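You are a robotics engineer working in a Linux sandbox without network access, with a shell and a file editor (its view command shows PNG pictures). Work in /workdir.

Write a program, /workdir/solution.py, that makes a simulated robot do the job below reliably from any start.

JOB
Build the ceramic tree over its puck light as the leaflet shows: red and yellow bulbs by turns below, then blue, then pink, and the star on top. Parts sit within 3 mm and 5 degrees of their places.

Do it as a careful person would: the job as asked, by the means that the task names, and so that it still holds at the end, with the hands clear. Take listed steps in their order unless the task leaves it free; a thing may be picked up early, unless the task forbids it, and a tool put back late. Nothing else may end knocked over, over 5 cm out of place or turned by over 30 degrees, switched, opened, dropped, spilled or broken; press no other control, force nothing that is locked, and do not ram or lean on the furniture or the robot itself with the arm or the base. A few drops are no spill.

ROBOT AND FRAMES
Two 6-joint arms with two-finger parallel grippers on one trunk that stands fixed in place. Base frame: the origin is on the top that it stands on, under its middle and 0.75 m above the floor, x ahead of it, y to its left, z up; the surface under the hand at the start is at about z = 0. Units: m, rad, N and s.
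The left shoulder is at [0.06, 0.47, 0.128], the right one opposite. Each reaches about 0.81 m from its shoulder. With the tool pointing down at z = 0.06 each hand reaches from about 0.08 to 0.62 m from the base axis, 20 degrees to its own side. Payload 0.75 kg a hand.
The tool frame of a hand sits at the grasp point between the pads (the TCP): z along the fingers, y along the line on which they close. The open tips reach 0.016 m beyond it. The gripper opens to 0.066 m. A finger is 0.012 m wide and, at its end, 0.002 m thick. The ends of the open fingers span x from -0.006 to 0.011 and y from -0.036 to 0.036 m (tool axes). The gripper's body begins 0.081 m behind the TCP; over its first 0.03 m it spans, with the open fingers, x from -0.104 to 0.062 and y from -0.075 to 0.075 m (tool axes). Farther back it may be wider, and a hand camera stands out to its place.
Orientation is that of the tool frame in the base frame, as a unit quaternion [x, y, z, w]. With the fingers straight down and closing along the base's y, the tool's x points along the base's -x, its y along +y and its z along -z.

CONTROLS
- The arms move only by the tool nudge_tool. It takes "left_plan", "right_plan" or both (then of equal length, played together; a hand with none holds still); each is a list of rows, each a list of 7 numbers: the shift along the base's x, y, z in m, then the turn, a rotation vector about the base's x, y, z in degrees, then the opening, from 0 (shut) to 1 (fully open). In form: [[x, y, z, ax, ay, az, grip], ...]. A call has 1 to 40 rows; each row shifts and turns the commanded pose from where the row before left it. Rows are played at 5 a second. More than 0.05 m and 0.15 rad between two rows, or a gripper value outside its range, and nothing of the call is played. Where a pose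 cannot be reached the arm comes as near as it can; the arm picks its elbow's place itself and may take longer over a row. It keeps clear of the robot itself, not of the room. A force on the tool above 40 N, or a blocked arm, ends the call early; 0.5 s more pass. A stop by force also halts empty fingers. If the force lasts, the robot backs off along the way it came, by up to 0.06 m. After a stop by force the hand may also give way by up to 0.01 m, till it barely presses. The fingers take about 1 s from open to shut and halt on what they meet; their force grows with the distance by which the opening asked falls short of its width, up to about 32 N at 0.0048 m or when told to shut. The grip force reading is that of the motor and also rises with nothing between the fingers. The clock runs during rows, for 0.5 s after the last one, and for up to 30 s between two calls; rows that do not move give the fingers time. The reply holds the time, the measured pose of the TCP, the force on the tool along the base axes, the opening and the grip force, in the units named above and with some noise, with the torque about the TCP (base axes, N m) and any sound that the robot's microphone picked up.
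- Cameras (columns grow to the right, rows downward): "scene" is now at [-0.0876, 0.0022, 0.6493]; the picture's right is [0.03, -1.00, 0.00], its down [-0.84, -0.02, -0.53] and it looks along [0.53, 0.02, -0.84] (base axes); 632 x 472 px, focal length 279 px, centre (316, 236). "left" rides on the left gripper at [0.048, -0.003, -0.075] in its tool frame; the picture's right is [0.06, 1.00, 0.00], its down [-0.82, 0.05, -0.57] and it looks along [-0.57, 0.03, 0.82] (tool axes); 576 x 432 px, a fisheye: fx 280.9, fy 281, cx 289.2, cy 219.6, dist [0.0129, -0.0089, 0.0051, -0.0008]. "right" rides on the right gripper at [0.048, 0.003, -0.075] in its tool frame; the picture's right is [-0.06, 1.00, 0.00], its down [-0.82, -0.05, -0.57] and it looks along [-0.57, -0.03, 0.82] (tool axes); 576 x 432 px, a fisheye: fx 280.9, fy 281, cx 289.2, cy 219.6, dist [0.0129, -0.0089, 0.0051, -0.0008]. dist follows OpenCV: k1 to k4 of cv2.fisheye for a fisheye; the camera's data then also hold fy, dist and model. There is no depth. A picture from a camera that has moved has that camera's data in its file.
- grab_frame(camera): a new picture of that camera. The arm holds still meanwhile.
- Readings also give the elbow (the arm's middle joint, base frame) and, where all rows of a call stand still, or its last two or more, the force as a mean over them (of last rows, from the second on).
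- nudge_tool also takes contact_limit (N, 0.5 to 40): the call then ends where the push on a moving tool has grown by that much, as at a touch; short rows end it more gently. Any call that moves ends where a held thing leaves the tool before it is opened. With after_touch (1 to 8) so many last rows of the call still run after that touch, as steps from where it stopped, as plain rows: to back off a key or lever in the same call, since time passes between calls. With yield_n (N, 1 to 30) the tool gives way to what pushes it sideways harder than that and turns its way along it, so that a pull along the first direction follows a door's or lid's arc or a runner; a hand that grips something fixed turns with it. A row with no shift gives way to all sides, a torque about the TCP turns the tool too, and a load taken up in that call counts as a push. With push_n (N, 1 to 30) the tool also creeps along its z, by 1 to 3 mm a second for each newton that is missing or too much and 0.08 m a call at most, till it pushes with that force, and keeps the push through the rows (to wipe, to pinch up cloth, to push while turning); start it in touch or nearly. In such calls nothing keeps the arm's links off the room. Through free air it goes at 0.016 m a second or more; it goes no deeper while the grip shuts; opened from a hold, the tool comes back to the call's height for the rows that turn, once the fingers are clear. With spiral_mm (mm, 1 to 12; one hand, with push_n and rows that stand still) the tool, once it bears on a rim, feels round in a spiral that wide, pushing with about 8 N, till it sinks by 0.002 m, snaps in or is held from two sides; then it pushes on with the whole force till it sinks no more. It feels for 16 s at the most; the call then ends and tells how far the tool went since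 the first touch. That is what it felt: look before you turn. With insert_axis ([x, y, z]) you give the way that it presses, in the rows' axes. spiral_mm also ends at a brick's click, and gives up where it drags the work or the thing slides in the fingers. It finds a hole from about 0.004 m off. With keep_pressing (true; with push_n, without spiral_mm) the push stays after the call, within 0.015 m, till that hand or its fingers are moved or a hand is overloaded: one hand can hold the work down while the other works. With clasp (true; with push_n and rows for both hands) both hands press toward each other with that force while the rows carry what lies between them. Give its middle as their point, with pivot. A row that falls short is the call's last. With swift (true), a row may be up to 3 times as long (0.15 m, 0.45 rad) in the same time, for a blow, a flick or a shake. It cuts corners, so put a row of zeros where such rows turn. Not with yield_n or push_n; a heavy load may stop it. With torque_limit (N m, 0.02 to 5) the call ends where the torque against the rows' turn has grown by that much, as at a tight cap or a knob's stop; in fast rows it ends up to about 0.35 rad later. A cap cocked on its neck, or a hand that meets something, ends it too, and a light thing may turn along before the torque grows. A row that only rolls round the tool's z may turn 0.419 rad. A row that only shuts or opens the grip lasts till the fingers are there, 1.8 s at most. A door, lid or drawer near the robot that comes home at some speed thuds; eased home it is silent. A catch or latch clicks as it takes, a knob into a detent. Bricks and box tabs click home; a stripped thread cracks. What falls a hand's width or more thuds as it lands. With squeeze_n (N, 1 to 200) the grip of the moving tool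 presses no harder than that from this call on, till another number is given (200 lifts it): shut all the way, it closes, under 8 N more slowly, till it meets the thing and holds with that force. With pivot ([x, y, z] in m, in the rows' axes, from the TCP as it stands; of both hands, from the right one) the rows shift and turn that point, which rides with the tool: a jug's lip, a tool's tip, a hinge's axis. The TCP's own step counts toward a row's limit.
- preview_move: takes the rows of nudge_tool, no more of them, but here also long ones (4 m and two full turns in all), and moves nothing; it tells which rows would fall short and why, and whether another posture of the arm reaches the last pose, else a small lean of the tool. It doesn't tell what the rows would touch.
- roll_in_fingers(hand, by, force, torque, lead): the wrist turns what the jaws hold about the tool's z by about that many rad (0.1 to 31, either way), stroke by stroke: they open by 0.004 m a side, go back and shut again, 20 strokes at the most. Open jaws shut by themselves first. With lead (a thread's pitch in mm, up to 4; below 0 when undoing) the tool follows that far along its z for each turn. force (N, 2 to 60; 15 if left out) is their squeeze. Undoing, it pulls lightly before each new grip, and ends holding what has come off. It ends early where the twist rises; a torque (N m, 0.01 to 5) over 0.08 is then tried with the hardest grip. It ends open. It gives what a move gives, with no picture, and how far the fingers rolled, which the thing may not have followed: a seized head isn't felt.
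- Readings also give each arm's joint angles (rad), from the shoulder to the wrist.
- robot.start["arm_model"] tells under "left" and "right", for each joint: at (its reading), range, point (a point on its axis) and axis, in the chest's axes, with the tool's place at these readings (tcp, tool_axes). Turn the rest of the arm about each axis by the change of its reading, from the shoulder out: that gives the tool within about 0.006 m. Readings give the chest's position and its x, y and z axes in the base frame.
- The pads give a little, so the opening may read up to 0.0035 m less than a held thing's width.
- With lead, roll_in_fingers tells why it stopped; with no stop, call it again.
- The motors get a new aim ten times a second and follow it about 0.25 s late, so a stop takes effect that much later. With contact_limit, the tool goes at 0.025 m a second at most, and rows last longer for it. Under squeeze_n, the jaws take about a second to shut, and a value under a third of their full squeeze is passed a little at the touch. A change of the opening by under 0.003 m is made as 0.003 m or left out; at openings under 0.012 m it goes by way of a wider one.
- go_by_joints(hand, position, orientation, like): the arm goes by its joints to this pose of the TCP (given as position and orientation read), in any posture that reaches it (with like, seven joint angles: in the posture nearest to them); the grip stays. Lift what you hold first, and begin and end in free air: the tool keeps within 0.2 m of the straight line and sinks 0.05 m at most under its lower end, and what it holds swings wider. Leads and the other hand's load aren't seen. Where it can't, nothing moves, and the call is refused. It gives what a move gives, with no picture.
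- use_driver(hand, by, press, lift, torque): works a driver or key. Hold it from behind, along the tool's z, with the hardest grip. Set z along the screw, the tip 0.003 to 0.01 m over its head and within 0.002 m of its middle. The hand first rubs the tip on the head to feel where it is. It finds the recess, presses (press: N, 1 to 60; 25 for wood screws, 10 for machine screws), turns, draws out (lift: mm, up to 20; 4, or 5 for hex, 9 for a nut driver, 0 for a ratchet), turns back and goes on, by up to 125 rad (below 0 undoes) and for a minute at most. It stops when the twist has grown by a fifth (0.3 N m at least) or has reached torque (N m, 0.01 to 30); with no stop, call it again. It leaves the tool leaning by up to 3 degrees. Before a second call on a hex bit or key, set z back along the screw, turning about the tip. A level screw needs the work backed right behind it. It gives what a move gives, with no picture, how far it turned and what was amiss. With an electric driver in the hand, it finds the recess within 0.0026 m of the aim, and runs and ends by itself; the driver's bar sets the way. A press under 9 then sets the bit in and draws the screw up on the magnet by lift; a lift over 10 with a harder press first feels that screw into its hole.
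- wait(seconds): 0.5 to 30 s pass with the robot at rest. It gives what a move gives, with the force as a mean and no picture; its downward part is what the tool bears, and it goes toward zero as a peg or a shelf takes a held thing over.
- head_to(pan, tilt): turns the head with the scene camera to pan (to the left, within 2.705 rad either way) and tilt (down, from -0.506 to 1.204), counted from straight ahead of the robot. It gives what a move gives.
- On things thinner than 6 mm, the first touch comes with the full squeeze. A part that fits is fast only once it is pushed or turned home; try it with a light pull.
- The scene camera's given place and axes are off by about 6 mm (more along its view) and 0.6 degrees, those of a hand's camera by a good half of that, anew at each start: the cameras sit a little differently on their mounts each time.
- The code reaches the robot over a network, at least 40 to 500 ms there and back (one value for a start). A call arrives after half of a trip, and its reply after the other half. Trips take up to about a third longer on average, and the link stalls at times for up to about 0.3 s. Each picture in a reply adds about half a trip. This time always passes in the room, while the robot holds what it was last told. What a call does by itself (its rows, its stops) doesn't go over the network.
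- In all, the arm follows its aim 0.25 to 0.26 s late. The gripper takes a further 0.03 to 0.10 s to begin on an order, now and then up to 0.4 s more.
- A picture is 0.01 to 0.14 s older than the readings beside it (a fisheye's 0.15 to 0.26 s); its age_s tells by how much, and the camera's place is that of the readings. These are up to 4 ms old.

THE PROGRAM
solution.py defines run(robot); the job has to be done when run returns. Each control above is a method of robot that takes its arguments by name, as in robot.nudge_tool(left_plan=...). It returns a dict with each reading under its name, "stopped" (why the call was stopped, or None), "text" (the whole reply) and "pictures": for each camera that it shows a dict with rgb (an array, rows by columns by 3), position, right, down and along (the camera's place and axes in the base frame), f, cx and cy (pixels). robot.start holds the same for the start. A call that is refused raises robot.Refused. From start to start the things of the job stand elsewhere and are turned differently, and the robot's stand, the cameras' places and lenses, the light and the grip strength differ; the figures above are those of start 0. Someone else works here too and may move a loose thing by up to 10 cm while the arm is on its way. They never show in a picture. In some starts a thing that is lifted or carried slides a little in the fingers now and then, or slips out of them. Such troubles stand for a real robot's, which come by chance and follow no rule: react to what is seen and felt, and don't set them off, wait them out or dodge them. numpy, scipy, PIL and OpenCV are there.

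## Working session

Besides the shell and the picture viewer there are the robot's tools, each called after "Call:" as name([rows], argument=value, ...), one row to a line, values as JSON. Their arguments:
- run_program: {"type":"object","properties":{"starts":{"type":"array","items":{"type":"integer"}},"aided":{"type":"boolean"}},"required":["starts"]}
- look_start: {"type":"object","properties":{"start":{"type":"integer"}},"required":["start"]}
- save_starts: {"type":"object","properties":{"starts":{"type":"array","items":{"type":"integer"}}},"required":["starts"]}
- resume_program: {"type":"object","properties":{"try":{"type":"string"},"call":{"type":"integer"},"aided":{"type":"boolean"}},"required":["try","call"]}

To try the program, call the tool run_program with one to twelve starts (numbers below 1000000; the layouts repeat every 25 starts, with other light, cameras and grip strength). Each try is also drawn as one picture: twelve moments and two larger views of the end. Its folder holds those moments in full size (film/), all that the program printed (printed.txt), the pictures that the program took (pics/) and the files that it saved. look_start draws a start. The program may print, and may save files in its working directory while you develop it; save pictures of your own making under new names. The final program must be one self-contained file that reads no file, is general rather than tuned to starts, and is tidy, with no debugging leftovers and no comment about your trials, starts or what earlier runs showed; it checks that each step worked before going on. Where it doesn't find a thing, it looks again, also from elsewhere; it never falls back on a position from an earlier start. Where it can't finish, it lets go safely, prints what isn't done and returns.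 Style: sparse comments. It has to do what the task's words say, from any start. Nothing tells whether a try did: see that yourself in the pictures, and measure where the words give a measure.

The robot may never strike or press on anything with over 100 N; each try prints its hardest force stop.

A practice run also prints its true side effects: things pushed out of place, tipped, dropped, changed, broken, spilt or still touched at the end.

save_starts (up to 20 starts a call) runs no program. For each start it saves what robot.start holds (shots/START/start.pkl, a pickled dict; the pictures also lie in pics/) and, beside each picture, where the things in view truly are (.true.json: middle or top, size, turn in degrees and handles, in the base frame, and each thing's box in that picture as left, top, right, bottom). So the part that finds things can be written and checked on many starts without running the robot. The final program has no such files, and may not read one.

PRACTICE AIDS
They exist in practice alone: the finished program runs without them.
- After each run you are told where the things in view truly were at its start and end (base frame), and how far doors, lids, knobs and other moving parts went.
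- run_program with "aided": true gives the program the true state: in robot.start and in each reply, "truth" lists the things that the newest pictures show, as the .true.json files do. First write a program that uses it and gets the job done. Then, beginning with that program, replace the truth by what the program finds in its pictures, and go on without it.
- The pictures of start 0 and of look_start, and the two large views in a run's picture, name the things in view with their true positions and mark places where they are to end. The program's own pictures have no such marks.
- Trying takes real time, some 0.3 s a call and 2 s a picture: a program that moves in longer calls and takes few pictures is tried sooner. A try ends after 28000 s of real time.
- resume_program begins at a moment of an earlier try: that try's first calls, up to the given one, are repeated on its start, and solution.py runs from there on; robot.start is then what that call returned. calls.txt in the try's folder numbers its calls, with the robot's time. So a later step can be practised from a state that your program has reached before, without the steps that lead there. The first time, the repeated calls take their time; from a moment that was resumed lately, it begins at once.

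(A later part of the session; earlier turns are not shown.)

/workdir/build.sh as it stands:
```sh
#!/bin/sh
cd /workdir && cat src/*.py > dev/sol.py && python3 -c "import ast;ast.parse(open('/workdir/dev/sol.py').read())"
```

```bash
cd /workdir; cp -r src src_038; ./build.sh; cp dev/sol.py solution.py; wc solution.py; sed -n 1,440p solution.py
```

```text
  2398  13779 110788 solution.py
"""Builds the ceramic tree: puck light, three tiers, fourteen bulbs and the star.

Each arm calibrates its joint offsets and camera mount on the holes of the tiers and the rack.
Poses named in this file are true poses in the base frame (4 x 4); only Arm deals in readings.
"""
import itertools
import re
from contextlib import suppress
from functools import cached_property, partial

import cv2
import numpy as np
from scipy import ndimage
from scipy.spatial.transform import Rotation

cv2.setNumThreads(1)

MM = 0.001
DEG = np.pi / 180
UP = np.array([0.0, 0.0, 1.0])
FULL_OPENING = 0.066
TIP = 0.016
WOOD = np.array([200, 172, 130], np.float32)


class Trouble(Exception):
    """A step went wrong and may be tried again."""


class OutOfReach(Trouble):
    """A move was not made."""


class GiveUp(Exception):
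    """The job cannot be finished."""


# ---------------------------------------------------------------- geometry

def rot(v):
    return cv2.Rodrigues(np.asarray(v, float))[0]


def rotvec(R):
    return Rotation.from_matrix(R).as_rotvec()


def frame(p=(0, 0, 0), R=None):
    T = np.eye(4)
    T[:3, 3] = p
    if R is not None:
        T[:3, :3] = R
    return T


def inv(T):
    return frame(-T[:3, :3].T @ T[:3, 3], T[:3, :3].T)


def apply(T, X):
    return np.asarray(X) @ T[:3, :3].T + T[:3, 3]


def shifted(T, d):
    return frame(T[:3, 3] + d, T[:3, :3])


def nudged(T, x):
    """T shifted by x[:3] and turned about its own origin by x[3:]."""
    return frame(T[:3, 3] + x[:3], rot(x[3:]) @ T[:3, :3])


def difference(A, B):
    return np.r_[A[:3, 3] - B[:3, 3], rotvec(A[:3, :3] @ B[:3, :3].T)]


def upright(p, yaw=0.0):
    return frame(p, rot([0, 0, yaw]))


def tool_pose(p, yaw, pitch=0.0):
    """Fingers down, the camera looking toward yaw; pitch swings the fingers that way too."""
    return frame(p, rot([0, 0, yaw]) @ rot([0, -pitch, 0]) @ np.diag([-1.0, 1.0, -1.0]))


def yaw_of(T):
    return np.arctan2(T[1, 0] - T[0, 1], T[0, 0] + T[1, 1])


def tilt_of(T):
    return np.arccos(np.clip(T[2, 2], -1, 1))


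def wrap(a, period=2 * np.pi):
    return (a + period / 2) % period - period / 2


def norm(v):
    return np.linalg.norm(v, axis=-1)


def unit(v):
    return v / (norm(v)[..., None] + 1e-12)


def heading(a):
    return np.stack([np.cos(a), np.sin(a), 0 * a], -1)


def circle(r, z, n):
    return r * heading(np.arange(n) * 2 * np.pi / n) + z * UP


def derivative(f, x, f0, step=1e-6):
    return np.stack([(f(x + d) - f0) / step for d in step * np.eye(len(x))], -1)


class Chain:
    """Kinematics of one arm."""
    JOINTS = [0, 1, 3, 4, 5, 6]

    def __init__(self, model, chest):
        self.zero = np.array(model['at'])[self.JOINTS]
        self.range = np.array(model['range'])[self.JOINTS]
        self.points = np.array(model['point'])[self.JOINTS] + chest
        self.axes = unit(np.array(model['axis'])[self.JOINTS])
        axes = Rotation.from_matrix(np.array(model['tool_axes']).T).as_matrix()
        self.tool = frame(np.array(model['tcp']) + chest, axes)
        self.shoulder = self.points[1]

    def solve(self, q):
        """The tool's pose, its Jacobian and the joints' places."""
        R, t = np.eye(3), np.zeros(3)
        axes, points = np.empty((6, 3)), np.empty((6, 3))
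        for i in range(6):
            axes[i], points[i] = R @ self.axes[i], R @ self.points[i] + t
            R = R @ rot(self.axes[i] * (q[i] - self.zero[i]))
            t = points[i] - R @ self.points[i]
        T = frame(t, R) @ self.tool
        return T, np.vstack([np.cross(axes, T[:3, 3] - points).T, axes.T]), points

    def pose(self, q):
        return self.solve(q)[0]

    def joints(self, T, q):
        """Joint angles near q that give the pose T, or None."""
        for _ in range(25):
            now, J, _ = self.solve(q)
            e = np.r_[T[:3, 3] - now[:3, 3], cv2.Rodrigues(T[:3, :3] @ now[:3, :3].T)[0].ravel()]
            if np.abs(e).max() < 2e-5:
                return q
            d = np.linalg.solve(J.T @ J + 1e-6 * np.eye(6), J.T @ e)
            q = q + d * min(1.0, 0.4 / np.abs(d).max())
        return None

    def posture(self, T, stretch):
        """The elbow-up joint angles for the pose T, or None."""
        upper, fore = norm(self.points[2] - self.shoulder), norm(self.points[4] - self.points[2])
        reach = T[:3, 3] - norm(self.tool[:3, 3] - self.points[4]) * T[:3, 2] - self.shoulder
        span = norm(reach)
        if not 0.09 < span < stretch * (upper + fore) or norm(reach[:2]) < 0.07:
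            return None
        bend = np.arccos(span / (upper + fore))
        q = np.array([np.sign(self.axes[0, 2]) * np.arctan2(reach[1], reach[0]),
                      np.pi / 2 - np.arctan2(reach[2], norm(reach[:2])) - bend, 2 * bend, 0, 0, 0])
        for joint, column in ((4, 2), (3, 2), (5, 0)):
            now, J, _ = self.solve(q)
            axis, a, b = J[3:, joint], now[:3, column], T[:3, column]
            if joint == 4:
                q[4] = np.arccos(np.clip(J[3:, 3] @ b * np.sign(J[3:, 3] @ a), -1, 1))
            else:
                q[joint] = np.arctan2(np.cross(a, b) @ axis, a @ b - (a @ axis) * (b @ axis))
        return self.joints(T, q)

    def margin(self, q):
        return min((q - self.range[:, 0]).min(), (self.range[:, 1] - q).min())


# ---------------------------------------------------------------- pictures

class View:
    """A picture with the pose of its camera."""

    def __init__(self, picture, T=None):
        self.rgb = picture['rgb']
        self.focal = np.array([picture['f'], picture.get('fy', picture['f'])])
        self.centre = np.array([picture['cx'], picture['cy']])
        self.dist = np.array(picture['dist']) if picture.get('model') == 'fisheye' else None
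        axes = np.array([picture['right'], picture['down'], picture['along']]).T
        self.T = frame(picture['position'], Rotation.from_matrix(axes).as_matrix()) if T is None else T

    @property
    def eye(self):
        return self.T[:3, 3]

    @cached_property
    def colours(self):
        """The picture, balanced so that the table top has the colour WOOD."""
        h, w = self.rgb.shape[:2]
        uv = np.mgrid[4:w:8, 4:h:8].reshape(2, -1).T
        X, c = self.on_level(uv, 0.0), self.rgb[uv[:, 1], uv[:, 0]].astype(np.float32)
        a, b = chroma(c)
        wood = (np.abs(X[:, 0] - 0.25) < 0.3) & (np.abs(X[:, 1]) < 0.55) & (np.hypot(a, b) < 0.17) & (c[:, 1] > 60)
        return self.rgb * (WOOD / np.median(c[wood], axis=0) if wood.sum() > 40 else np.float32(1))

    @cached_property
    def masks(self):
        return colour_masks(self.colours)

    def steepness(self, p):
        return unit(self.eye - p)[..., 2]

    def _stretch(self, angle):
        a = angle * angle
        k = self.dist
        return 1 + a * (k[0] + a * (k[1] + a * (k[2] + a * k[3])))

    def project(self, X, T=None):
        T = self.T if T is None else T
        d = (np.asarray(X) - T[:3, 3]) @ T[:3, :3]
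        if self.dist is None:
            return self.centre + self.focal * d[..., :2] / np.maximum(d[..., 2:], 1e-3)
        r = np.hypot(d[..., 0], d[..., 1]) + 1e-12
        angle = np.minimum(np.arctan2(r, d[..., 2]), 1.6)
        return self.centre + self.focal * d[..., :2] * (angle * self._stretch(angle) / r)[..., None]

    def rays(self, uv):
        m = (np.asarray(uv, float) - self.centre) / self.focal
        if self.dist is None:
            d = unit(np.concatenate([m, np.ones_like(m[..., :1])], -1))
        else:
            r = norm(m)[..., None] + 1e-12
            angle = r / self._stretch(r / self._stretch(r))
            d = np.concatenate([m / r * np.sin(angle), np.cos(angle)], -1)
        return d @ self.T[:3, :3].T

    def on_level(self, uv, z):
        d = self.rays(uv)
        return self.eye + d * (z - self.eye[2]) / np.minimum(d[..., 2:], -1e-3)

    def inside(self, uv, border=3):
        h, w = self.rgb.shape[:2]
        ok = (uv[..., 0] > border) & (uv[..., 0] < w - 1 - border)
        ok &= (uv[..., 1] > border) & (uv[..., 1] < h - 1 - border)
        return ok if self.dist is None else ok & (norm(uv - self.centre) < 1.02 * self.focal[0] - border)

    def flatten(self, image, T, half, step):
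        """The image as seen on the xy plane of T (rows along x), and where that is in view."""
        g = np.arange(-half, half + step / 2, step)
        X = np.stack([*np.meshgrid(g, g, indexing='ij'), np.zeros((len(g), len(g)))], -1)
        uv = self.project(apply(T, X)).astype(np.float32)
        return cv2.remap(image, uv[..., 0], uv[..., 1], cv2.INTER_LINEAR), self.inside(uv), X


def chroma(colours):
    """How much redder and how much bluer than wood."""
    c = np.log(colours + 8) - np.log(WOOD + 8)
    return c[..., 0] - c[..., 1], c[..., 2] - c[..., 1]


def sample(image, uv):
    at = [uv[..., 1].ravel(), uv[..., 0].ravel()]
    return ndimage.map_coordinates(image, at, order=1, mode='nearest').reshape(uv.shape[:-1])


def find_edges(image, uv, normals, reach):
    """Offset and strength of the steepest rise along each normal."""
    t = np.arange(-reach - 2, reach + 2.01, 0.5)
    v = sample(image, uv[:, None] + normals[:, None] * t[:, None])
    rise, t = v[:, 4:] - v[:, :-4], t[2:-2]
    k, rows = rise[:, 2:-2].argmax(1) + 2, np.arange(len(uv))
    near = np.stack([rise[rows, k + j] for j in range(-2, 3)], 1)
    w = np.clip(near - 0.3 * near[:, 2:3], 0, None) + 1e-9
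    return t[k] + 0.5 * (w @ np.arange(-2, 3)) / w.sum(1), near[:, 2]


def fit_outline(image, outline, x, sigma, reaches, least, mean=None):
    """Moves the parameters x until outline(x), pixels with normals, lies on rising edges.

    Returns them with their information matrix and the share of the outline that was found.
    """
    start, prior = x.copy() if mean is None else mean, np.diag(np.asarray(sigma, float) ** -2)
    for reach in reaches:
        uv, normals = outline(x)
        offset, strength = find_edges(image, uv, normals, reach)
        J = np.einsum('nij,ni->nj', derivative(lambda y: outline(y)[0], x, uv), normals)
        step = np.zeros(len(x))
        for scale in (reach, reach / 2, reach / 4, reach / 5):
            w = (strength > least) / (1 + ((offset - J @ step) / scale) ** 2)
            H = J.T @ (J * w[:, None]) + prior
            step = np.linalg.solve(H, J.T @ (w * offset) + prior @ (start - x))
        x = x + step
    return x, H, np.mean((strength > least) & (np.abs(offset - J @ step) < 0.8))


# ---------------------------------------------------------------- calibration

# Straight edges of a fingertip in the tool frame, y counted from half the opening.
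FINGER_EDGES = np.array([[[14.85, 15.99, -16.3], [9.49, 3.96, 10.9]],
                         [[4.08, -0.02, 16.0], [-0.02, -0.03, 16.0]],
                         [[-2.25, 0.20, 13.6], [-12.28, 2.98, -14.0]]]) * MM


def locate_camera(picture, nominal, opening):
    """The hand camera's true place in the tool frame, as a change of the nominal one."""
    view = View(picture)
    grey = np.minimum(view.rgb.mean(2, dtype=np.float32), 200)
    points, along = [], []
    for side in (1, -1):
        for (a, b), n in zip((FINGER_EDGES + [0, opening / 2, 0]) * [1, side, 1], (14, 6, 14)):
            points.append(np.linspace(a, b, n))
            along.append(np.tile(side * (b - a), (n, 1)))
    points, along = np.vstack(points), np.vstack(along)

    def outline(x):
        T = nudged(nominal, x)
        uv = view.project(points, T)
        d = unit(view.project(points + along * MM, T) - uv)
        return uv, np.c_[-d[:, 1], d[:, 0]]

    sight = unit(TIP * UP - nominal[:3, 3])
    shifts = np.mgrid[-39:40:3, -39:40:3].reshape(2, -1).T
    dark, best = np.minimum(grey, 130), (-np.inf, None)
    for nearer in np.arange(-14, 15, 2) * MM:
        uv, normals = outline(np.r_[sight * nearer, 0, 0, 0])
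        uv = uv + shifts[:, None]
        score = (sample(dark, uv + 3 * normals) - sample(dark, uv - 3 * normals)).mean(1)
        if score.max() > best[0]:
            aside = nominal[:3, :2] @ (shifts[score.argmax()] / view.focal) * (0.1 - nearer)
            best = score.max(), np.r_[sight * nearer - aside, 0, 0, 0]
    x, H, share = fit_outline(grey, outline, best[1], [6 * MM] * 3 + [0.25 * DEG] * 3, (8, 5, 3, 3), 15)
    return (x, H) if share > 0.7 else None


class Body:
    """A thing with holes; its pose is estimated together with the calibration."""

    def __init__(self, calibration, T, sigma):
        self.calibration, self.origin = calibration, T
        self.index = calibration.extend(sigma)

    @property
    def T(self):
        return nudged(self.origin, self.calibration.x[self.index])


class Calibration:
    """Least squares over every sighting: joint offsets, camera mounts and the poses of bodies."""
    JOINT_SIGMA = np.array([1.2, 0.6, 0.8, 3.0, 2.5, 1.2]) * DEG
    MOUNT_SIGMA = np.array([4 * MM] * 3 + [0.25 * DEG] * 3)
    POSE_NOISE = np.array([0.25 * MM] * 3 + [0.07 * DEG] * 3)
    PIXEL_NOISE = 0.25

    def __init__(self):
        self.x, self.sigma = np.zeros(0), np.zeros(0)
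        self.priors, self.sightings = [], []
        self.covariance = np.zeros((0, 0))

    def extend(self, sigma):
        n = len(self.x)
        self.x, self.sigma = np.r_[self.x, np.zeros(len(sigma))], np.r_[self.sigma, sigma]
        grown = np.diag(self.sigma ** 2)
        grown[:n, :n] = self.covariance
        self.covariance = grown
        return np.arange(n, len(self.x))

    def _linearise(self, s):
        arm, view, x = s['arm'], s['view'], self.x
        tool, J, _ = arm.chain.solve(s['q'] + x[arm.index[:6]])
        camera = tool @ nudged(arm.nominal_mount, x[arm.index[6:]])
        X = np.vstack([apply(body.T, points) for body, points in s['parts']])
        uv = view.project(X, camera)
        by_point = derivative(lambda d: view.project(X + d, camera), np.zeros(3), uv)

        def by_motion(about, rows=slice(None)):
            turn = np.cross((X[rows] - about)[:, None], by_point[rows])
            return np.concatenate([by_point[rows], turn], -1).reshape(-1, 6)

        by_camera = -by_motion(camera[:3, 3])
        blocks = [-by_motion(tool[:3, 3]) @ J, by_camera @ np.kron(np.eye(2), tool[:3, :3])]
        first = 0
        for body, points in s['parts']:
            block = np.zeros((uv.size, 6))
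            block[2 * first:2 * (first + len(points))] = by_motion(body.T[:3, 3], slice(first, first + len(points)))
            blocks.append(block)
            first += len(points)
        noise = (by_camera * self.POSE_NOISE ** 2) @ by_camera.T + self.PIXEL_NOISE ** 2 * np.eye(uv.size)
        whiten = np.linalg.inv(np.linalg.cholesky(noise))
        s['index'] = np.concatenate([arm.index] + [body.index for body, _ in s['parts']])
        s['J'], s['r'] = whiten @ np.hstack(blocks), whiten @ (s['uv'] - uv).ravel()
        s['at'] = x[s['index']].copy()

    def _solve(self):
        for _ in range(8):
            H = np.diag(self.sigma ** -2)
            b, cost = -H @ self.x, np.sum((self.x / self.sigma) ** 2)
            for index, mean, information in self.priors:
                H[np.ix_(index, index)] += information
                b[index] += information @ (mean - self.x[index])
            for s in self.sightings:
                if 'at' not in s or np.abs(self.x[s['index']] - s['at']).max() > 0.002:
                    self._linearise(s)
                r = s['r'] - s['J'] @ (self.x[s['index']] - s['at'])
                H[np.ix_(s['index'], s['index'])] += s['J'].T @ s['J']
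                b[s['index']] += s['J'].T @ r
                cost += r @ r
            self.covariance = np.linalg.inv(H)
            step = self.covariance @ b
            self.x = self.x + step
            if np.abs(step).max() < 0.001:
                break
        return cost - b @ step

    def links(self, arm, body):
        return any(s['arm'] is arm and body is other for s in self.sightings for other, _ in s['parts'])

    def add_prior(self, index, mean, information):
        self.priors.append((index, mean, information))
        self._solve()

    def add(self, arm, view, parts, uv):
        """Takes in the holes seen in a picture, unless they contradict what is known."""
        before, x, covariance = self._solve(), self.x.copy(), self.covariance
        lens = View.__new__(View)
        lens.focal, lens.centre, lens.dist = view.focal, view.centre, view.dist
        self.sightings.append(dict(arm=arm, view=lens, q=view.q, parts=parts, uv=uv))
        if self._solve() - before < 40 + 4 * uv.size:
            return True
        self.sightings.pop()
        self.x, self.covariance = x, covariance
        return False


# ---------------------------------------------------------------- arm

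class Lag:
    """A Kalman filter for how far the joints come to rest from their aim.

    Its state: a shift and turn of the robot's own aim, each joint's friction, the sag, a local rest, and the load.
    """
```

```bash
cd /workdir; cat src/c_arm.py src/f_room.py
```

```text
# ---------------------------------------------------------------- arm

class Lag:
    """A Kalman filter for how far the joints come to rest from their aim.

    Its state: a shift and turn of the robot's own aim, each joint's friction, the sag, a local rest, and the load.
    """
    SIGMA = np.array([2, 2, 4, 15, 6, 5, 0.8, 3, 1.5, 1, 1, 1, 10, 8, 50, 50, 1.5, 5, 3.5, 1.5, 3, 2.5, 0]) * MM
    SCATTER = np.array([1.5, 2.0, 2.0, 2.2, 2.2, 2.2]) * MM

    def __init__(self, chain):
        self.chain = chain
        self.x = np.r_[1.5, 0, -7, 0, 15, 0, 2.7, 18, 6, 2.8, 3, 3.3, 45, 19, 100, 30, np.zeros(7)] * MM
        self.P = np.diag(self.SIGMA ** 2)

    @property
    def friction(self):
        return self.x[6:12]

    def terms(self, q, way):
        T, J, joints = self.chain.solve(q)
        back = np.linalg.solve(J.T @ J + 1e-5 * np.eye(6), J.T)
        levers = np.cross(J[3:].T, apply(T, [-0.01, 0, -0.1]) - joints)[:, 2]
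        return np.hstack([back[:, :3], back[:, 3:] @ T[:3, :3], np.diag(way), np.diag(levers)[:, 1:5], np.eye(6),
                          (J[2] * [0, 1, 0.3, 1, 2, 0])[:, None]])

    def lead(self, q, way):
        return self.terms(q, way) @ self.x

    def doubt(self, shift, turn):
        self.P[:6, :6] += np.diag(np.repeat([shift, turn], 3) ** 2)

    def bear(self, weight):
        if weight or self.x[-1]:
            self.doubt(0.002, 0.003)
        self.P[-1], self.P[:, -1] = 0, 0
        self.x[-1], self.P[-1, -1] = weight, (0.4 * weight) ** 2

    def wander(self, travel):
        keep = np.r_[np.ones(16), np.full(6, np.exp(-0.02 - travel / 0.6)), 1]
        self.x, self.P = self.x * keep, self.P * np.outer(keep, keep) + np.diag(self.SIGMA ** 2 * (1 - keep ** 2))

    def learn(self, q, way, error):
        moved = way != 0
        H = self.terms(q, way)[moved]
        surprise = error[moved] - H @ self.x
        if moved.any() and np.abs(surprise).max() > 0.03:
            self.doubt(0.005, 0.01)
        gain = self.P @ H.T @ np.linalg.inv(H @ self.P @ H.T + np.diag(self.SCATTER[moved] ** 2))
        self.x, self.P = self.x + gain @ surprise, self.P - gain @ H @ self.P


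class Arm:
    """One arm, moved in true poses. It leads each joint by the lag that friction and weight cause."""

    def __init__(self, robot, side, calibration):
        self.robot, self.side, self.calibration = robot, side, calibration
        start = robot.start
        self.chain = Chain(start['arm_model'][side], np.array(start['chest position'], float))
        self.index = calibration.extend(np.r_[Calibration.JOINT_SIGMA, Calibration.MOUNT_SIGMA])
        self.read(start)
        self.nominal_mount = inv(self.chain.pose(self.q)) @ View(start['pictures'][side]).T
        self.opening = min(self.width, FULL_OPENING)
        self.thing, self.held, self.refused, self.verdicts = None, None, [], {}
        self.aim, self.lag = self.q, Lag(self.chain)

    def read(self, reply):
        q = np.array(reply[self.side + '_joint angles'])[Chain.JOINTS]
        T, J, _ = self.chain.solve(q)
        miss = np.array(reply[self.side + '_position']) - T[:3, 3]
        self.q = q + J[:3].T @ np.linalg.solve(J[:3] @ J[:3].T + 0.03 * np.eye(3), miss)
        self.width = reply[self.side + '_gripper_width']
        self.force = np.array(reply[self.side + '_wrist_force'])
        self.reply = reply

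    @property
    def offsets(self):
        return self.calibration.x[self.index[:6]]

    @property
    def mount(self):
        return nudged(self.nominal_mount, self.calibration.x[self.index[6:]])

    @property
    def T(self):
        return self.chain.pose(self.q + self.offsets)

    @property
    def place(self):
        return self.T[:3, 3]

    @property
    def load(self):
        return np.zeros((0, 3)) if self.thing is None else apply(self.held, self.thing.points)

    def azimuth(self, p):
        return np.arctan2(*(p - self.chain.shoulder)[1::-1])

    def raised(self, T, height):
        """T lifted by a height. Close to the shoulder it is drawn back along the fingers, if that leads outward."""
        out, back = (T[:3, 3] - self.chain.shoulder)[:2], -T[:3, 2]
        way = back if norm(out) < 0.135 and back[:2] @ out > 0 and back[2] > 0.6 else UP
        return shifted(T, way * height / way[2])

    def joints_for(self, T, margin=0.08):
        """Joint readings for a true pose, or None."""
        q = self.chain.posture(T, 1 - margin / 6)
        if q is None:
            return None
        q = q - self.offsets
        return q if self.chain.margin(q) > margin and abs(q[3]) < 2.4 and q[4] > 0.2 + 2 * margin else None

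    def path(self, poses, stride=0.032, start=None):
        """Joint readings along straight lines through true poses."""
        q = self.q if start is None else start
        path = []
        for T in poses:
            goal = self.joints_for(T, 0.02)
            if goal is None:
                raise OutOfReach('a pose is out of reach of the %s arm' % self.side)
            a, b = q + self.offsets, goal + self.offsets
            first = self.chain.pose(a)
            between = [self.chain.pose(a + (b - a) * s) for s in np.linspace(0, 1, 5)]
            turn = sum(norm(difference(A, B)[3:]) for A, B in zip(between, between[1:]))
            n = int(np.ceil(max(norm(T[:3, 3] - first[:3, 3]) / stride, turn / 0.125, 1e-3)))
            for s in np.arange(1, n) / n:
                guess = a + (b - a) * s
                line = frame(first[:3, 3] * (1 - s) + T[:3, 3] * s, self.chain.pose(guess)[:3, :3])
                exact = self.chain.joints(line, guess)
                path.append((guess if exact is None or self.chain.margin(exact) < 0.05 else exact) - self.offsets)
            path += [goal, goal]
            q = goal
        return path[:-1]

    def aims(self, path):
        """The joints' aims along a path, and the way that each joint goes last."""
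        aims, last, way = [], self.q, np.zeros(6)
        for q in path:
            way = np.where(np.abs(q - last) > 4e-4, np.sign(q - last), way)
            aims.append(q + self.lag.lead(q, way))
            last = q
        return aims, way

    def rows(self, aims, split=True):
        """A stretched elbow bends in short rows, since the hand dips when the shoulder cannot keep up with it."""
        rows = []
        for last, q in zip([self.aim] + aims, aims):
            d = difference(self.chain.pose(q), self.chain.pose(last))
            bend = (0.05 + 0.15 * max(last[2] - 0.7, 0)) / (1 + 50 * (self.thing.sag if self.thing else 0))
            n = int(np.ceil(max(norm(d[:3]) / 0.049, norm(d[3:]) / 0.148, (q - last)[2] / bend, 1e-3))) if split else 1
            rows += [[*(d[:3] / n).tolist(), *np.degrees(d[3:] / n).tolist(), float(self.opening / FULL_OPENING)]] * n
        return rows

    def near(self, p, margin=0.0):
        """Whether a point is near to the arm's shoulder or to the trunk."""
        return min(norm((p - self.chain.shoulder)[:2]), norm(p[:2]) + 0.05) < 0.21 + margin

    def near_body(self, q):
        T, _, joints = self.chain.solve(q)
        return self.near(T[:3, 3]) or self.near(joints[4])

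    def allows(self, path, skip=0):
        """Whether the robot's guard against touching itself lets the arm follow a path, its first poses aside."""
        if not any(self.near_body(q) for q in path[skip:]):
            return True
        aims = self.aims(path)[0][::-1 - len(path) // 40][::-1]
        text = self.robot.preview_move(**{self.side + '_plan': self.rows(aims, False)})['text']
        short = re.search(r'short: row (\d+, )*(\d+)', text)
        return not short or int(short.group(2)) <= skip

    def reaches(self, T):
        """Whether the arm may come down to a pose, and a little nearer to the body than that."""
        key = T.tobytes()
        if key not in self.verdicts:
            nearest = min((self.chain.shoulder, np.zeros(3)), key=lambda p: norm((p - T[:3, 3])[:2]))
            T = shifted(T, 0.0015 * unit((nearest - T[:3, 3]) * [1, 1, 0]))
            path = [self.joints_for(self.raised(T, z), 0.02) for z in (0.16, 0.08, 0.04, 0.02, 0)]
            path = [q for q in path if q is not None]
            approach = [self.q + (path[0] - self.q) * s for s in (0.25, 0.5, 0.75) if path]
            self.verdicts[key] = len(path) > 1 and self.allows(approach + path, len(path) + 1)
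        return self.verdicts[key]

    def follow(self, path, opening=None, rest=1, free=True, **options):
        """Plays joint readings. Unless free, the tool may touch, and nothing is learnt of the lag."""
        if path:
            self.lag.wander(np.abs(path[-1] - self.q)[1:5].max())
            if not self.allows(path):
                self.refused.append(self.chain.pose(path[-1] + self.offsets))
                raise OutOfReach('the %s arm would come too near the body' % self.side)
        self.opening, self.verdicts = min(self.opening if opening is None else opening, FULL_OPENING), {}
        aims, way = self.aims(path)
        # A joint creeps on for as long as its aim leads it, so the last row takes the lead back.
        easy = aims[-1] - 0.8 * way * self.lag.friction if aims else self.aim
        rows = self.rows(aims + (aims[-1:] or [easy]) * rest + [easy])
        for i in range(0, len(rows), 40):
            self.read(self.robot.nudge_tool(**{self.side + '_plan': rows[i:i + 40]}, **options))
            if self.reply['stopped']:
                self.aim, self.lag.x[:6] = self.q, 0
                self.lag.doubt(0.003, 0.005)
                raise Trouble('the %s arm was stopped: %s' % (self.side, self.reply['stopped']))
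        self.aim = easy
        if aims and free:
            self.check_arrival(path[-1])
            self.lag.learn(self.q, way, aims[-1] - self.q)

    def check_arrival(self, goal):
        if norm(difference(self.chain.pose(self.q), self.chain.pose(goal)) * [1, 1, 0.6, 0.2, 0.2, 0.2]) < 0.018:
            return
        if norm(self.force) < 8:
            # Nothing holds the arm back, so the robot has changed its own aim.
            self.aim = self.q + self.lag.lead(self.q, np.zeros(6))
            self.lag.doubt(0.005, 0.01)
        raise Trouble('the %s arm did not arrive' % self.side)

    def move(self, *poses, stride=0.032, **options):
        self.follow(self.path(poses, stride), **options)

    def grip(self, opening, rest=0, **options):
        self.follow([], opening, rest, **options)

    def hold(self, thing, held=None):
        self.thing, self.held = thing, held
        self.lag.bear(thing.sag if thing else 0.0)

    def look(self):
        """A picture from the hand. An arm that is stretched far takes a while to come to rest."""
        for _ in range(4 if self.q[2] < 0.85 else 0):
            place = self.place
            self.read(self.robot.wait(seconds=0.5))
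            if norm(self.place - place) < 0.0008:
                break
        return HandView(self.robot.grab_frame(camera=self.side)['pictures'][self.side], self)


class HandView(View):
    def __init__(self, picture, arm):
        super().__init__(picture)
        self.arm, self.q, self.width = arm, arm.q, arm.width
        self.refresh()

    def refresh(self):
        self.tool = self.arm.chain.pose(self.q + self.arm.offsets)
        self.T = self.tool @ self.arm.mount


# ---------------------------------------------------------------- clearance

def box_points(x, y, z, step=0.011):
    axes = [np.linspace(a, b, int(np.ceil((b - a) * MM / step)) + 1) * MM for a, b in (x, y, z)]
    X = np.stack(np.meshgrid(*axes, indexing='ij'), -1)
    shell = np.ones(X.shape[:3], bool)
    shell[1:-1, 1:-1, :-1] = False
    return X[shell]


def finger_section(z):
    """Points of a finger at a place along the tool's z, all in mm."""
    sections = np.array([[-75, -24, 24, 42], [-52, -27, 27, 42], [-45, -25, 25, 21], [-16, -13, 16, 17],
                         [16, -2, 8.5, 2.5]])
    low, high, thick = (np.interp(z, sections[:, 0], sections[:, k]) for k in (1, 2, 3))
    return [[x, y, z] for x in np.linspace(low, high, int((high - low) // 10) + 2)
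            for y in np.linspace(0, thick, int(thick // 11) + 2)]


HAND = np.vstack([box_points((-24, 24), (-75, 75), (-100, -75), 0.013), box_points((40, 62), (-10, 10), (-92, -70)),
                  box_points((-104, -60), (-25, 25), (-130, -90), 0.014)])
FINGER = np.vstack([finger_section(z) for z in (16, 12, 7, 1, -6, -16, -26, -36, -45, -52, -63)]) * MM


def finger_points(opening):
    finger = FINGER + [0, opening / 2, 0]
    return [finger, finger * [1, -1, 1]]


def hand_points(opening):
    return np.vstack([HAND] + finger_points(opening))


class Room:
    """Tells how far points are from the table, the things on it and the cards at its back."""
    SIDE_WALL = -0.6
    CARD_SLOPE = 3.0
    ROBOT = [block(np.eye(4), 0.052, 0.02), block(np.eye(4), 0.034, 0.06), block(frame([-0.015, 0, 0]), 0.032, 0.7)] + [
        block(frame([x, y, 0]), r, top) for y in (-0.47, 0.47)
        for x, r, top in ((0.06, 0.1, 0.015), (0.06, 0.09, 0.06), (0.06, 0.055, 0.17), (-0.07, 0.07, 0.07))]

    def __init__(self, cards, blocks):
        self.cards, self.blocks = cards, np.array(self.ROBOT + blocks)

    def clearance(self, X, lift=1.0, radius=0.0):
        """The least distance; height above a thing counts lift times."""
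        low, high = X.min(0), X.max(0)
        B = self.blocks
        size = B[:, 3:6].sum(1)[:, None] + 0.06
        B = B[((B[:, :2] > low[:2] - size) & (B[:, :2] < high[:2] + size)).all(1) & (B[:, 6] > low[2] - 0.08 / lift)]
        least = min(low[2] * lift, low[1] - self.SIDE_WALL,
                    0.95 * (np.interp(X[:, 1], *self.cards) + X[:, 2] / self.CARD_SLOPE - X[:, 0]).min())
        X = X[X[:, 2] < B[:, 6].max(initial=0) + 0.08 / lift]
        if len(B) and len(X):
            dx, dy, c, s = X[:, :1] - B[:, 0], X[:, 1:2] - B[:, 1], np.cos(B[:, 2]), np.sin(B[:, 2])
            along, across = np.abs(c * dx + s * dy) - B[:, 3], np.abs(c * dy - s * dx) - B[:, 4]
            aside = np.hypot(np.maximum(along, 0), np.maximum(across, 0)) - B[:, 5]
            above = (X[:, 2:] - B[:, 6]) * lift
            gaps = np.where((aside > 0) & (above > 0), np.hypot(aside, above), np.maximum(aside, above))
            least = min(least, gaps.min())
        return least - radius

    def arm_clearance(self, arm, q, points, lift=1.0):
        """For the hand with its load, given as points in the tool frame, and for the wrist and forearm."""
        T, _, joints = arm.chain.solve(q + arm.offsets)
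        limb = np.vstack([np.linspace(apply(T, -0.125 * UP), joints[4], 4), np.linspace(joints[4], joints[2], 8)[1:-2]])
        return min(self.clearance(apply(T, points), lift), self.clearance(limb, radius=0.042))


def spot_cards(view, maps):
    """How far ahead the cards at the back begin, for each y."""
    flat, _, X = view.flatten(maps['white'].astype(np.uint8), frame([0.6, 0, 0]), 0.7, 0.005)
    flat = cv2.morphologyEx(flat, cv2.MORPH_OPEN, np.ones((2, 21), np.uint8)) * (X[..., 0] > -0.14)
    edge = np.where(flat.any(0), X[flat.argmax(0), 0, 0] + 0.6, 0.7)
    edge[np.abs(X[0, :, 1]) > 0.55] = 0.7
    return X[0, :, 1], np.minimum(ndimage.minimum_filter1d(edge, 11), 0.62)
```

```bash
cd /workdir; cat src/g_bench.py
```

```text
# ---------------------------------------------------------------- looking and moving

FREE = [0.05, 0.05, 0.05, 0.1, 0.1, 0.3]
STANDING = [0.05, 0.05, 0.0003, 0.002, 0.002, 0.3]
FIXED = [0.05, 0.05, 0.001, 0.002, 0.002, 0.3]
SEARCH_PLACES = [(0.38, -0.18), (0.18, -0.18), (0.24, -0.4), (0.42, -0.4), (0.02, -0.22),
                 (0.38, 0.08), (0.18, 0.1), (0.35, 0.33), (0.05, 0.22)]


class Bench:
    """What is known of the things on the table, and safe motion among them."""

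    def __init__(self, robot):
        self.robot, self.calibration = robot, Calibration()
        self.left, self.right = (Arm(robot, side, self.calibration) for side in ('left', 'right'))
        self.base, self.puck, self.star = Base('base'), Puck('puck light'), Star('star')
        self.rack = Rack('rack', RACK_HOLES)
        self.tiers = [Tier('large tier', ['red', 'yellow'] * 3, 79.6, 13.2, 74, 35, 56.5, 21.3, 75),
                      Tier('medium tier', ['blue'] * 5, 56.7, 13.3, 50, 27, 50, 15.4, 67),
                      Tier('small tier', ['pink'] * 3, 36.8, 11.7, 31, 13, 50, 9.4, 68)]
        self.tiers[2].holes = np.vstack([self.tiers[2].holes, 0.0655 * UP])
        self.parts = [self.base, self.rack, self.puck] + self.tiers
        self.bulbs, self.landmarks = [], []
        self.cards = np.array([0.0]), np.array([0.62])

    @property
    def things(self):
        every = self.parts + [self.star] + self.bulbs
        return [thing for thing in every if thing.T is not None and thing.where != 'hand']

    def room(self, without=None):
        return Room(self.cards, [b for thing in self.things if thing is not without for b in thing.blocks()])

    def other(self, arm):
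        return self.left if arm is self.right else self.right

    def arms_for(self, p):
        return sorted((self.left, self.right), key=lambda arm: norm(p - arm.chain.shoulder) + 0.05 * (arm is self.left))

    def loose(self, colour):
        return [bulb for bulb in self.bulbs if bulb.colour == colour and bulb.where == 'table']

    def fitted(self, tier):
        return [thing for thing in self.things if thing.where == 'tree' and thing.socket and thing.socket[0] is tier]

    # ---- motion

    def lifted(self, arm, T, z, outward=0.0):
        """T raised to a height and shifted outward, but drawn toward the shoulder as far as reach requires."""
        for back in np.arange(0, 0.21, 0.03) - outward:
            pose = shifted(arm.raised(T, max(z - T[2, 3], 0)), -back * heading(arm.azimuth(T[:3, 3])))
            if arm.joints_for(pose) is not None:
                return pose
        return T

    def routes(self, arm, goal):
        start = arm.T
        yield [goal]
        top = max(start[2, 3], goal[2, 3])
        azimuth = (arm.azimuth(start[:3, 3]) + arm.azimuth(goal[:3, 3])) / 2
        for leave, arrive in ((0, 0), (0.05, 0), (0, 0.05)):
            for z in top + np.array([0, 0.03, 0.06, 0.1, 0.15, 0.2, 0.26]):
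                up, over = self.lifted(arm, start, z, leave), self.lifted(arm, goal, z, arrive)
                yield [up, over, goal]
                home = tool_pose((arm.chain.shoulder + 0.3 * heading(azimuth)) * [1, 1, 0] + z * UP, azimuth, 15 * DEG)
                yield [up, home, over, goal]

    def travel(self, arm, goal, opening=None):
        """Goes to a pose by the first route that keeps clear of everything."""
        if norm(goal[:3, 3] - self.parking(arm)[:3, 3]) > 0.01:
            self.park(self.other(arm))
        room, best = self.room(), (-0.012, None)
        points = np.vstack([hand_points(max(arm.opening, opening or 0)), arm.load])
        for route in self.routes(arm, goal):
            route = [T for T, after in zip(route, route[1:])
                     if min(norm(difference(T, after)), norm(difference(T, arm.T))) > 0.005] + [goal]
            try:
                path = [arm.q] + arm.path(route, 0.015)
            except Trouble:
                continue
            gaps = np.array([room.arm_clearance(arm, q, points) for q in path])
            gone = np.r_[0, np.cumsum(norm(np.diff([arm.chain.pose(q)[:3, 3] for q in path], axis=0)))]
            need = np.minimum(np.minimum(gaps[0] + gone / 4, gaps[-1] + (gone[-1] - gone) / 4) - 0.003, 0.025)
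            if (gaps - need).min() > best[0] and arm.allows(path[1:]):
                best = (gaps - need).min(), route
            if best[0] >= 0:
                break
        if best[1] is None:
            raise OutOfReach('the %s arm has no clear way' % arm.side)
        arm.move(*best[1], opening=opening)

    def rate(self, arm, T, points, room, rise=0.0, least=0.0005, lift=3.0):
        """The cost of working at a pose: small where it is roomy and well in reach, infinite if impossible."""
        gap = room.clearance(apply(T, points), lift)
        low = arm.joints_for(T) if gap > least else None
        high = arm.joints_for(shifted(T, rise * UP)) if rise and low is not None else low
        if high is None or np.abs(high - low).max() > 0.9 or room.arm_clearance(arm, low, points, lift) <= least:
            return np.inf
        if any(norm(difference(T, bad) * [3, 3, 1, 1, 1, 1]) < 0.15 for bad in arm.refused):
            return np.inf
        tight = max(1 - gap / 0.012, 0)
        return 8 * tight ** 3 + 2 * tight ** 2 + 0.1 * abs(low[5]) + 2 * max(0.8 - high[2], 0) + max(0.7 - low[4], 0)

    def view_pose(self, arm, point, distance, turn=0.0, pitch=0.0):
        """A pose from which the hand's camera sees a point well, about so turned from the arm's own direction."""
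        room, points, azimuth = self.room(), hand_points(FULL_OPENING), arm.azimuth(point)
        options = sorted((abs(a - turn) + 2 * abs(b - pitch) + 1500 * farther, a, b, farther)
                         for a in range(turn - 120, turn + 121, 20) for b in range(-20, 41, 10)
                         for farther in (0, 0.04, 0.08))
        for _, a, b, farther in options:
            T = tool_pose(point, azimuth + a * DEG, b * DEG)
            T = shifted(T, -T[:3, :3] @ [0.012, 0, distance + farther])
            if self.rate(arm, T, points, room, least=0.03, lift=1) < np.inf and arm.reaches(T):
                return T
        raise OutOfReach('the %s arm cannot look there' % arm.side)

    def look_at(self, arm, point, distance, turn=0, pitch=0):
        self.travel(arm, self.view_pose(arm, point, distance, turn, pitch), FULL_OPENING)
        return arm.look()

    def parking(self, arm):
        return tool_pose(arm.chain.shoulder * [1, 0.96, 0] + [0.28, 0, 0.3], 0.0)

    def park(self, arm):
        if norm(arm.place - self.parking(arm)[:3, 3]) > 0.04:
            self.travel(arm, self.parking(arm))

    # ---- close looks

    def hidden(self, view, things, margin):
        """Where these things or the fingers are in a picture."""
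        shape = view.rgb.shape[:2]
        canvas = np.zeros(shape, np.uint8)
        for thing in things:
            if (thing.middle - view.eye) @ view.T[:3, 2] > 0.05:
                canvas |= stencil(view, thing.T, thing.hulls, shape)
        if view.dist is not None:
            canvas |= stencil(view, view.tool, finger_points(view.width), shape)
        return cv2.dilate(canvas, np.ones((2 * margin + 1,) * 2)).astype(bool)

    def note_holes(self, view, thing, reach=0.012, least=2):
        """Refines the calibration and the pose of a thing by its holes. Tells whether they were seen."""
        tier = thing is not self.rack
        turn = 15 * DEG if thing.sure or not tier else thing.symmetry / 2
        T, which, uv = match_holes(view, thing.holes, thing.T, reach, turn, 0.004 if thing.sure else 0.006, tier)
        if len(which) < least:
            return False
        every, known = np.arange(len(which)), thing.body
        for sigma in [None] if known else [FIXED] if not tier else [FREE] if T[2, 3] > 0.01 else [STANDING, FREE]:
            thing.body = known or Body(self.calibration, T, sigma)
            for keep in [every] + [np.delete(every, k) for k in every if len(which) > 3]:
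                if self.calibration.add(view.arm, view, [(thing.body, thing.holes[which[keep]])], uv[keep]):
                    thing.sure = True
                    view.refresh()
                    return True
        thing.body = known
        return False

    def open_sockets(self, view, plane, half):
        """The places of the empty sockets that are seen in a plane. The star's socket may lie in line with it."""
        uv = find_holes(view, plane, half)
        crown = self.tiers[-1].T @ frame(self.tiers[-1].holes[-1])
        if crown[2, 3] > plane[2, 3] + 0.01:
            uv = uv[norm(on_plane(view, uv, crown)) > 0.008]
        return apply(plane, on_plane(view, uv, plane))

    def open_socket(self, view, tier, k, tolerance):
        """How far the socket k is from where it is thought to be, if it is seen empty; else None."""
        plane = tier.T @ frame(tier.holes[k])
        misses = self.open_sockets(view, plane, 0.015) - plane[:3, 3]
        return min(misses[norm(misses) < tolerance], key=norm, default=None)

    def note_turn(self, view, tier):
        """Follows a tier that has turned on its seat."""
        holes = self.open_sockets(view, tier.T @ frame(tier.sockets[0, 2] * UP), norm(tier.sockets[0, :2]) + 0.012)
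        centre = self.open_socket(view, tier, 3, 0.006) if tier is self.tiers[-1] else None
        turn = measure_turn(view, tier, holes, [thing for thing in self.fitted(tier) if thing is not self.star], centre)
        if turn:
            self.turn(tier, turn)

    def turn(self, tier, angle):
        tier.put(tier.T @ upright((0, 0, 0), angle), True, 'tree')
        for thing in self.fitted(tier):
            thing.put(tier.seat(thing.socket[1]), True, 'tree')

    def note_base(self, view):
        T = measure_collar(view, self.base.T)
        if T is None:
            return False
        uv = view.project(apply(T, COLLAR_TOP))
        for body in (self.base.body, None):
            self.base.body, self.base.sure = body or Body(self.calibration, T, STANDING), True
            if self.calibration.add(view.arm, view, [(self.base.body, COLLAR_TOP)], uv):
                return True
        return False

    def note_star(self, view):
        """Looks for the star in the rack and, once it has been missed there, on the tree or lying about."""
        star, top = self.star, self.tiers[-1]
        seats = list(apply(self.rack.T, RACK_HOLES) - PEG * UP) + [top.seat(3)[:3, 3]] * (top.where == 'tree')
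        T = measure_star(view, star, seats)
        if T is None and star.T is not None:
            hidden = self.hidden(view, [thing for thing in self.things if thing.where == 'tree'], 3)
            patch = max(blobs(view.masks[star.colour] & ~hidden, 150), key=len, default=None)
            T = None if patch is None else measure_loose(view, star, patch.mean(0), self.rack)
        if T is not None:
            star.put(T, True)
            self.bulbs = [bulb for bulb in self.bulbs
                          if bulb.sure or bulb.colour != star.colour or norm((bulb.place - star.middle)[:2]) > 0.028]

    def note_bulbs(self, view, leave=None, wanted=None):
        """Brings the list of loose bulbs up to date with what a hand's camera sees from above."""
        hidden = self.hidden(view, [thing for thing in self.things if thing is not self.rack and
                                    (thing.where == 'tree' or thing is leave or not isinstance(thing, Bulb))], 3)

        def plain(p, radius):
            uv = view.project(p + lathe([(radius, 0), (radius / 2, 0)], 10))
            near = norm(p - view.eye) < 0.25 and view.steepness(p) > 0.8
            return near and view.inside(uv, 6).all() and not sample(hidden, uv).any()

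        for colour in HUES:
            listed, seen = [bulb for bulb in self.loose(colour) if bulb is not leave], []
            for patch in blobs(view.masks[colour] & ~hidden, 25):
                pixel = patch.mean(0)
                place = view.on_level(pixel, 0.018)
                bulb = min(listed, key=lambda b: norm(view.project(b.middle) - pixel), default=None)
                miss = np.inf if bulb is None else norm(view.on_level(pixel, bulb.middle[2]) - bulb.middle)
                if miss > (0.012 if bulb and bulb.sure else 0.035) or bulb in seen:
                    bulb = Bulb(colour)
                seen.append(bulb)
                if bulb.sure and miss < 0.004 or not plain(place, 13) or place[0] > np.interp(place[1], *self.cards):
                    continue
                T = measure_loose(view, bulb, pixel, self.rack)
                if T is not None:
                    # Which way a bulb lies is plain only from near by.
                    bulb.put(T, T[2, 2] > 0.5 or bulb is wanted or norm(place - view.eye) < 0.19)
                    if bulb not in self.bulbs:
                        self.bulbs.append(bulb)
            for bulb in listed:
                if bulb not in seen and plain(bulb.middle, 10 if bulb.sure else 25):
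                    self.bulbs.remove(bulb)

    def sight(self, view, thing):
        """Measures a thing anew. Tells whether it was seen about where it is thought to be."""
        if thing is self.base:
            return self.note_base(view)
        if isinstance(thing, Tier):
            if thing.sure and self.note_holes(view, thing):
                return True
            thing.put(thing.T, False, thing.where)
            return self.note_holes(view, thing, 0.05, 3)
        if thing is self.puck:
            T = measure_puck(view, thing.T, 0.035, freedoms((4, 4, 0)))
            thing.put(thing.T if T is None else T, T is not None)
            return thing.sure
        if thing.sure:
            freedom = freedoms((3, 3, 0), (0, 0, 10 if thing is self.star or thing.lying else 0))
            quality, T = measure_coloured(view, thing, thing.T, 0.006, freedom, view.T[:3, 2])
            if quality > thing.least_quality and view.steepness(thing.middle) > 0.6:
                quality, T = measure_coloured(view, thing, thing.T, 0.006, freedom)
                thing.put(T)
            thing.sure = quality > thing.least_quality
        if not thing.sure and thing is self.star:
            self.note_star(view)
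        elif not thing.sure:
            self.note_bulbs(view, wanted=thing)
        return thing.sure

    def inspect(self, thing):
        """Looks at a thing from above, and from other sides if need be. Tells whether it is there."""
        distance = 0.085 + 0.5 * getattr(thing, 'radius', 0)
        for arm in self.arms_for(thing.middle):
            for turn, pitch in ((0, 0), (70, 0), (-70, 10)):
                try:
                    view = self.look_at(arm, thing.middle, distance, turn, pitch)
                except Trouble:
                    break
                if self.sight(view, thing):
                    return True
                if thing not in self.things:
                    return False
            else:
                break
        return False

    # ---- wide looks

    def scene(self):
        """A picture from the head, its place corrected by the things that the hands have measured."""
        view = View(self.robot.grab_frame(camera='scene')['pictures']['scene'])
        errors = [thing.place - spotted for thing, spotted in self.landmarks
                  if thing.sure and norm(thing.place - spotted) < 0.025]
        if errors:
            view.T = shifted(view.T, np.mean(errors, 0) * [1, 1, 0])
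        return view

    def watch(self, view):
        """Notices if someone has moved a part, by bare table where it should be."""
        loose = [thing for thing in self.parts if thing.where == 'table' and thing is not self.rack]
        for picture in (view, self.scene()) if loose else ():
            wood = classes(picture)['wood'].astype(np.float32)
            for thing in loose:
                uv = picture.project(apply(thing.T, lathe([(thing.steps[0][0] - 13, 9)], 16)))
                if (sample(wood, uv) * picture.inside(uv)).mean() > 0.3:
                    thing.put(None)
                    raise Trouble('the %s has been moved' % thing.name)

    def wide_views(self):
        """Pictures from the head, then from the hands all over the table."""
        self.park(self.left)
        self.park(self.right)
        yield self.scene()
        for x, y in SEARCH_PLACES:
            try:
                yield self.look_at(self.right if y < 0 else self.left, np.array([x, y, 0]), 0.19)
            except Trouble:
                continue

    def spot(self, view):
        """Notes the rough places of all things whose places are not known."""
        maps = classes(view)
        built = [thing for thing in self.things if thing.where == 'tree']
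        maps['green'] &= ~self.hidden(view, built + [tier for tier in self.tiers if tier.sure], 5)
        for thing, finder in ((self.base, spot_base), (self.rack, spot_rack), (self.puck, spot_puck)):
            if thing.T is None:
                thing.put(finder(view, maps))
        for tier in self.tiers:
            if tier.T is None:
                taken = [(other.place, other.radius + 0.03) for other in self.tiers if other.T is not None]
                tier.put(spot_tier(view, maps, tier, taken))
        if view.dist is not None and self.rack.sure:
            self.note_bulbs(view)
        known = list(self.bulbs)
        only_star = sum(bulb.sure and bulb.colour == self.star.colour for bulb in known) > 2
        for colour, place in spot_bulbs(view, maps, self.hidden(view, built + [self.star] * self.star.sure, 4)):
            near = [bulb for bulb in known if bulb.colour == colour and norm((bulb.middle - place)[:2]) < 0.03]
            if near:
                known.remove(min(near, key=lambda bulb: norm(bulb.middle - place)))
            elif colour == self.star.colour and self.star.T is None and only_star:
                self.star.put(frame(place * [1, 1, 0]))
            elif self.room().clearance(place[None] + 0.08 * UP) > 0:
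                self.bulbs.append(Bulb(colour))
                self.bulbs[-1].put(frame(place * [1, 1, 0]))

    def find(self, thing):
        """Makes sure of the pose of a part or the star, searching for it if it is not where it was."""
        if thing.T is not None and self.inspect(thing):
            return
        thing.put(None)
        for view in self.wide_views():
            self.spot(view)
            if thing.T is not None and self.inspect(thing):
                return
            thing.put(None)
        raise GiveUp('the %s was not found' % thing.name)

    def inspect_bulbs(self):
        while not all(bulb.sure for bulb in self.bulbs):
            bulb = min((bulb for bulb in self.bulbs if not bulb.sure), key=lambda b: norm(b.place - self.right.place))
            if not self.inspect(bulb) and bulb in self.bulbs:
                self.bulbs.remove(bulb)

    def find_bulbs(self, colour, count):
        """Makes sure of the poses of so many loose bulbs of a colour."""
        views = self.wide_views()
        self.inspect_bulbs()
        while len(self.loose(colour)) < count:
            view = next(views, None)
            if view is None:
                return
            self.spot(view)
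            self.inspect_bulbs()
```

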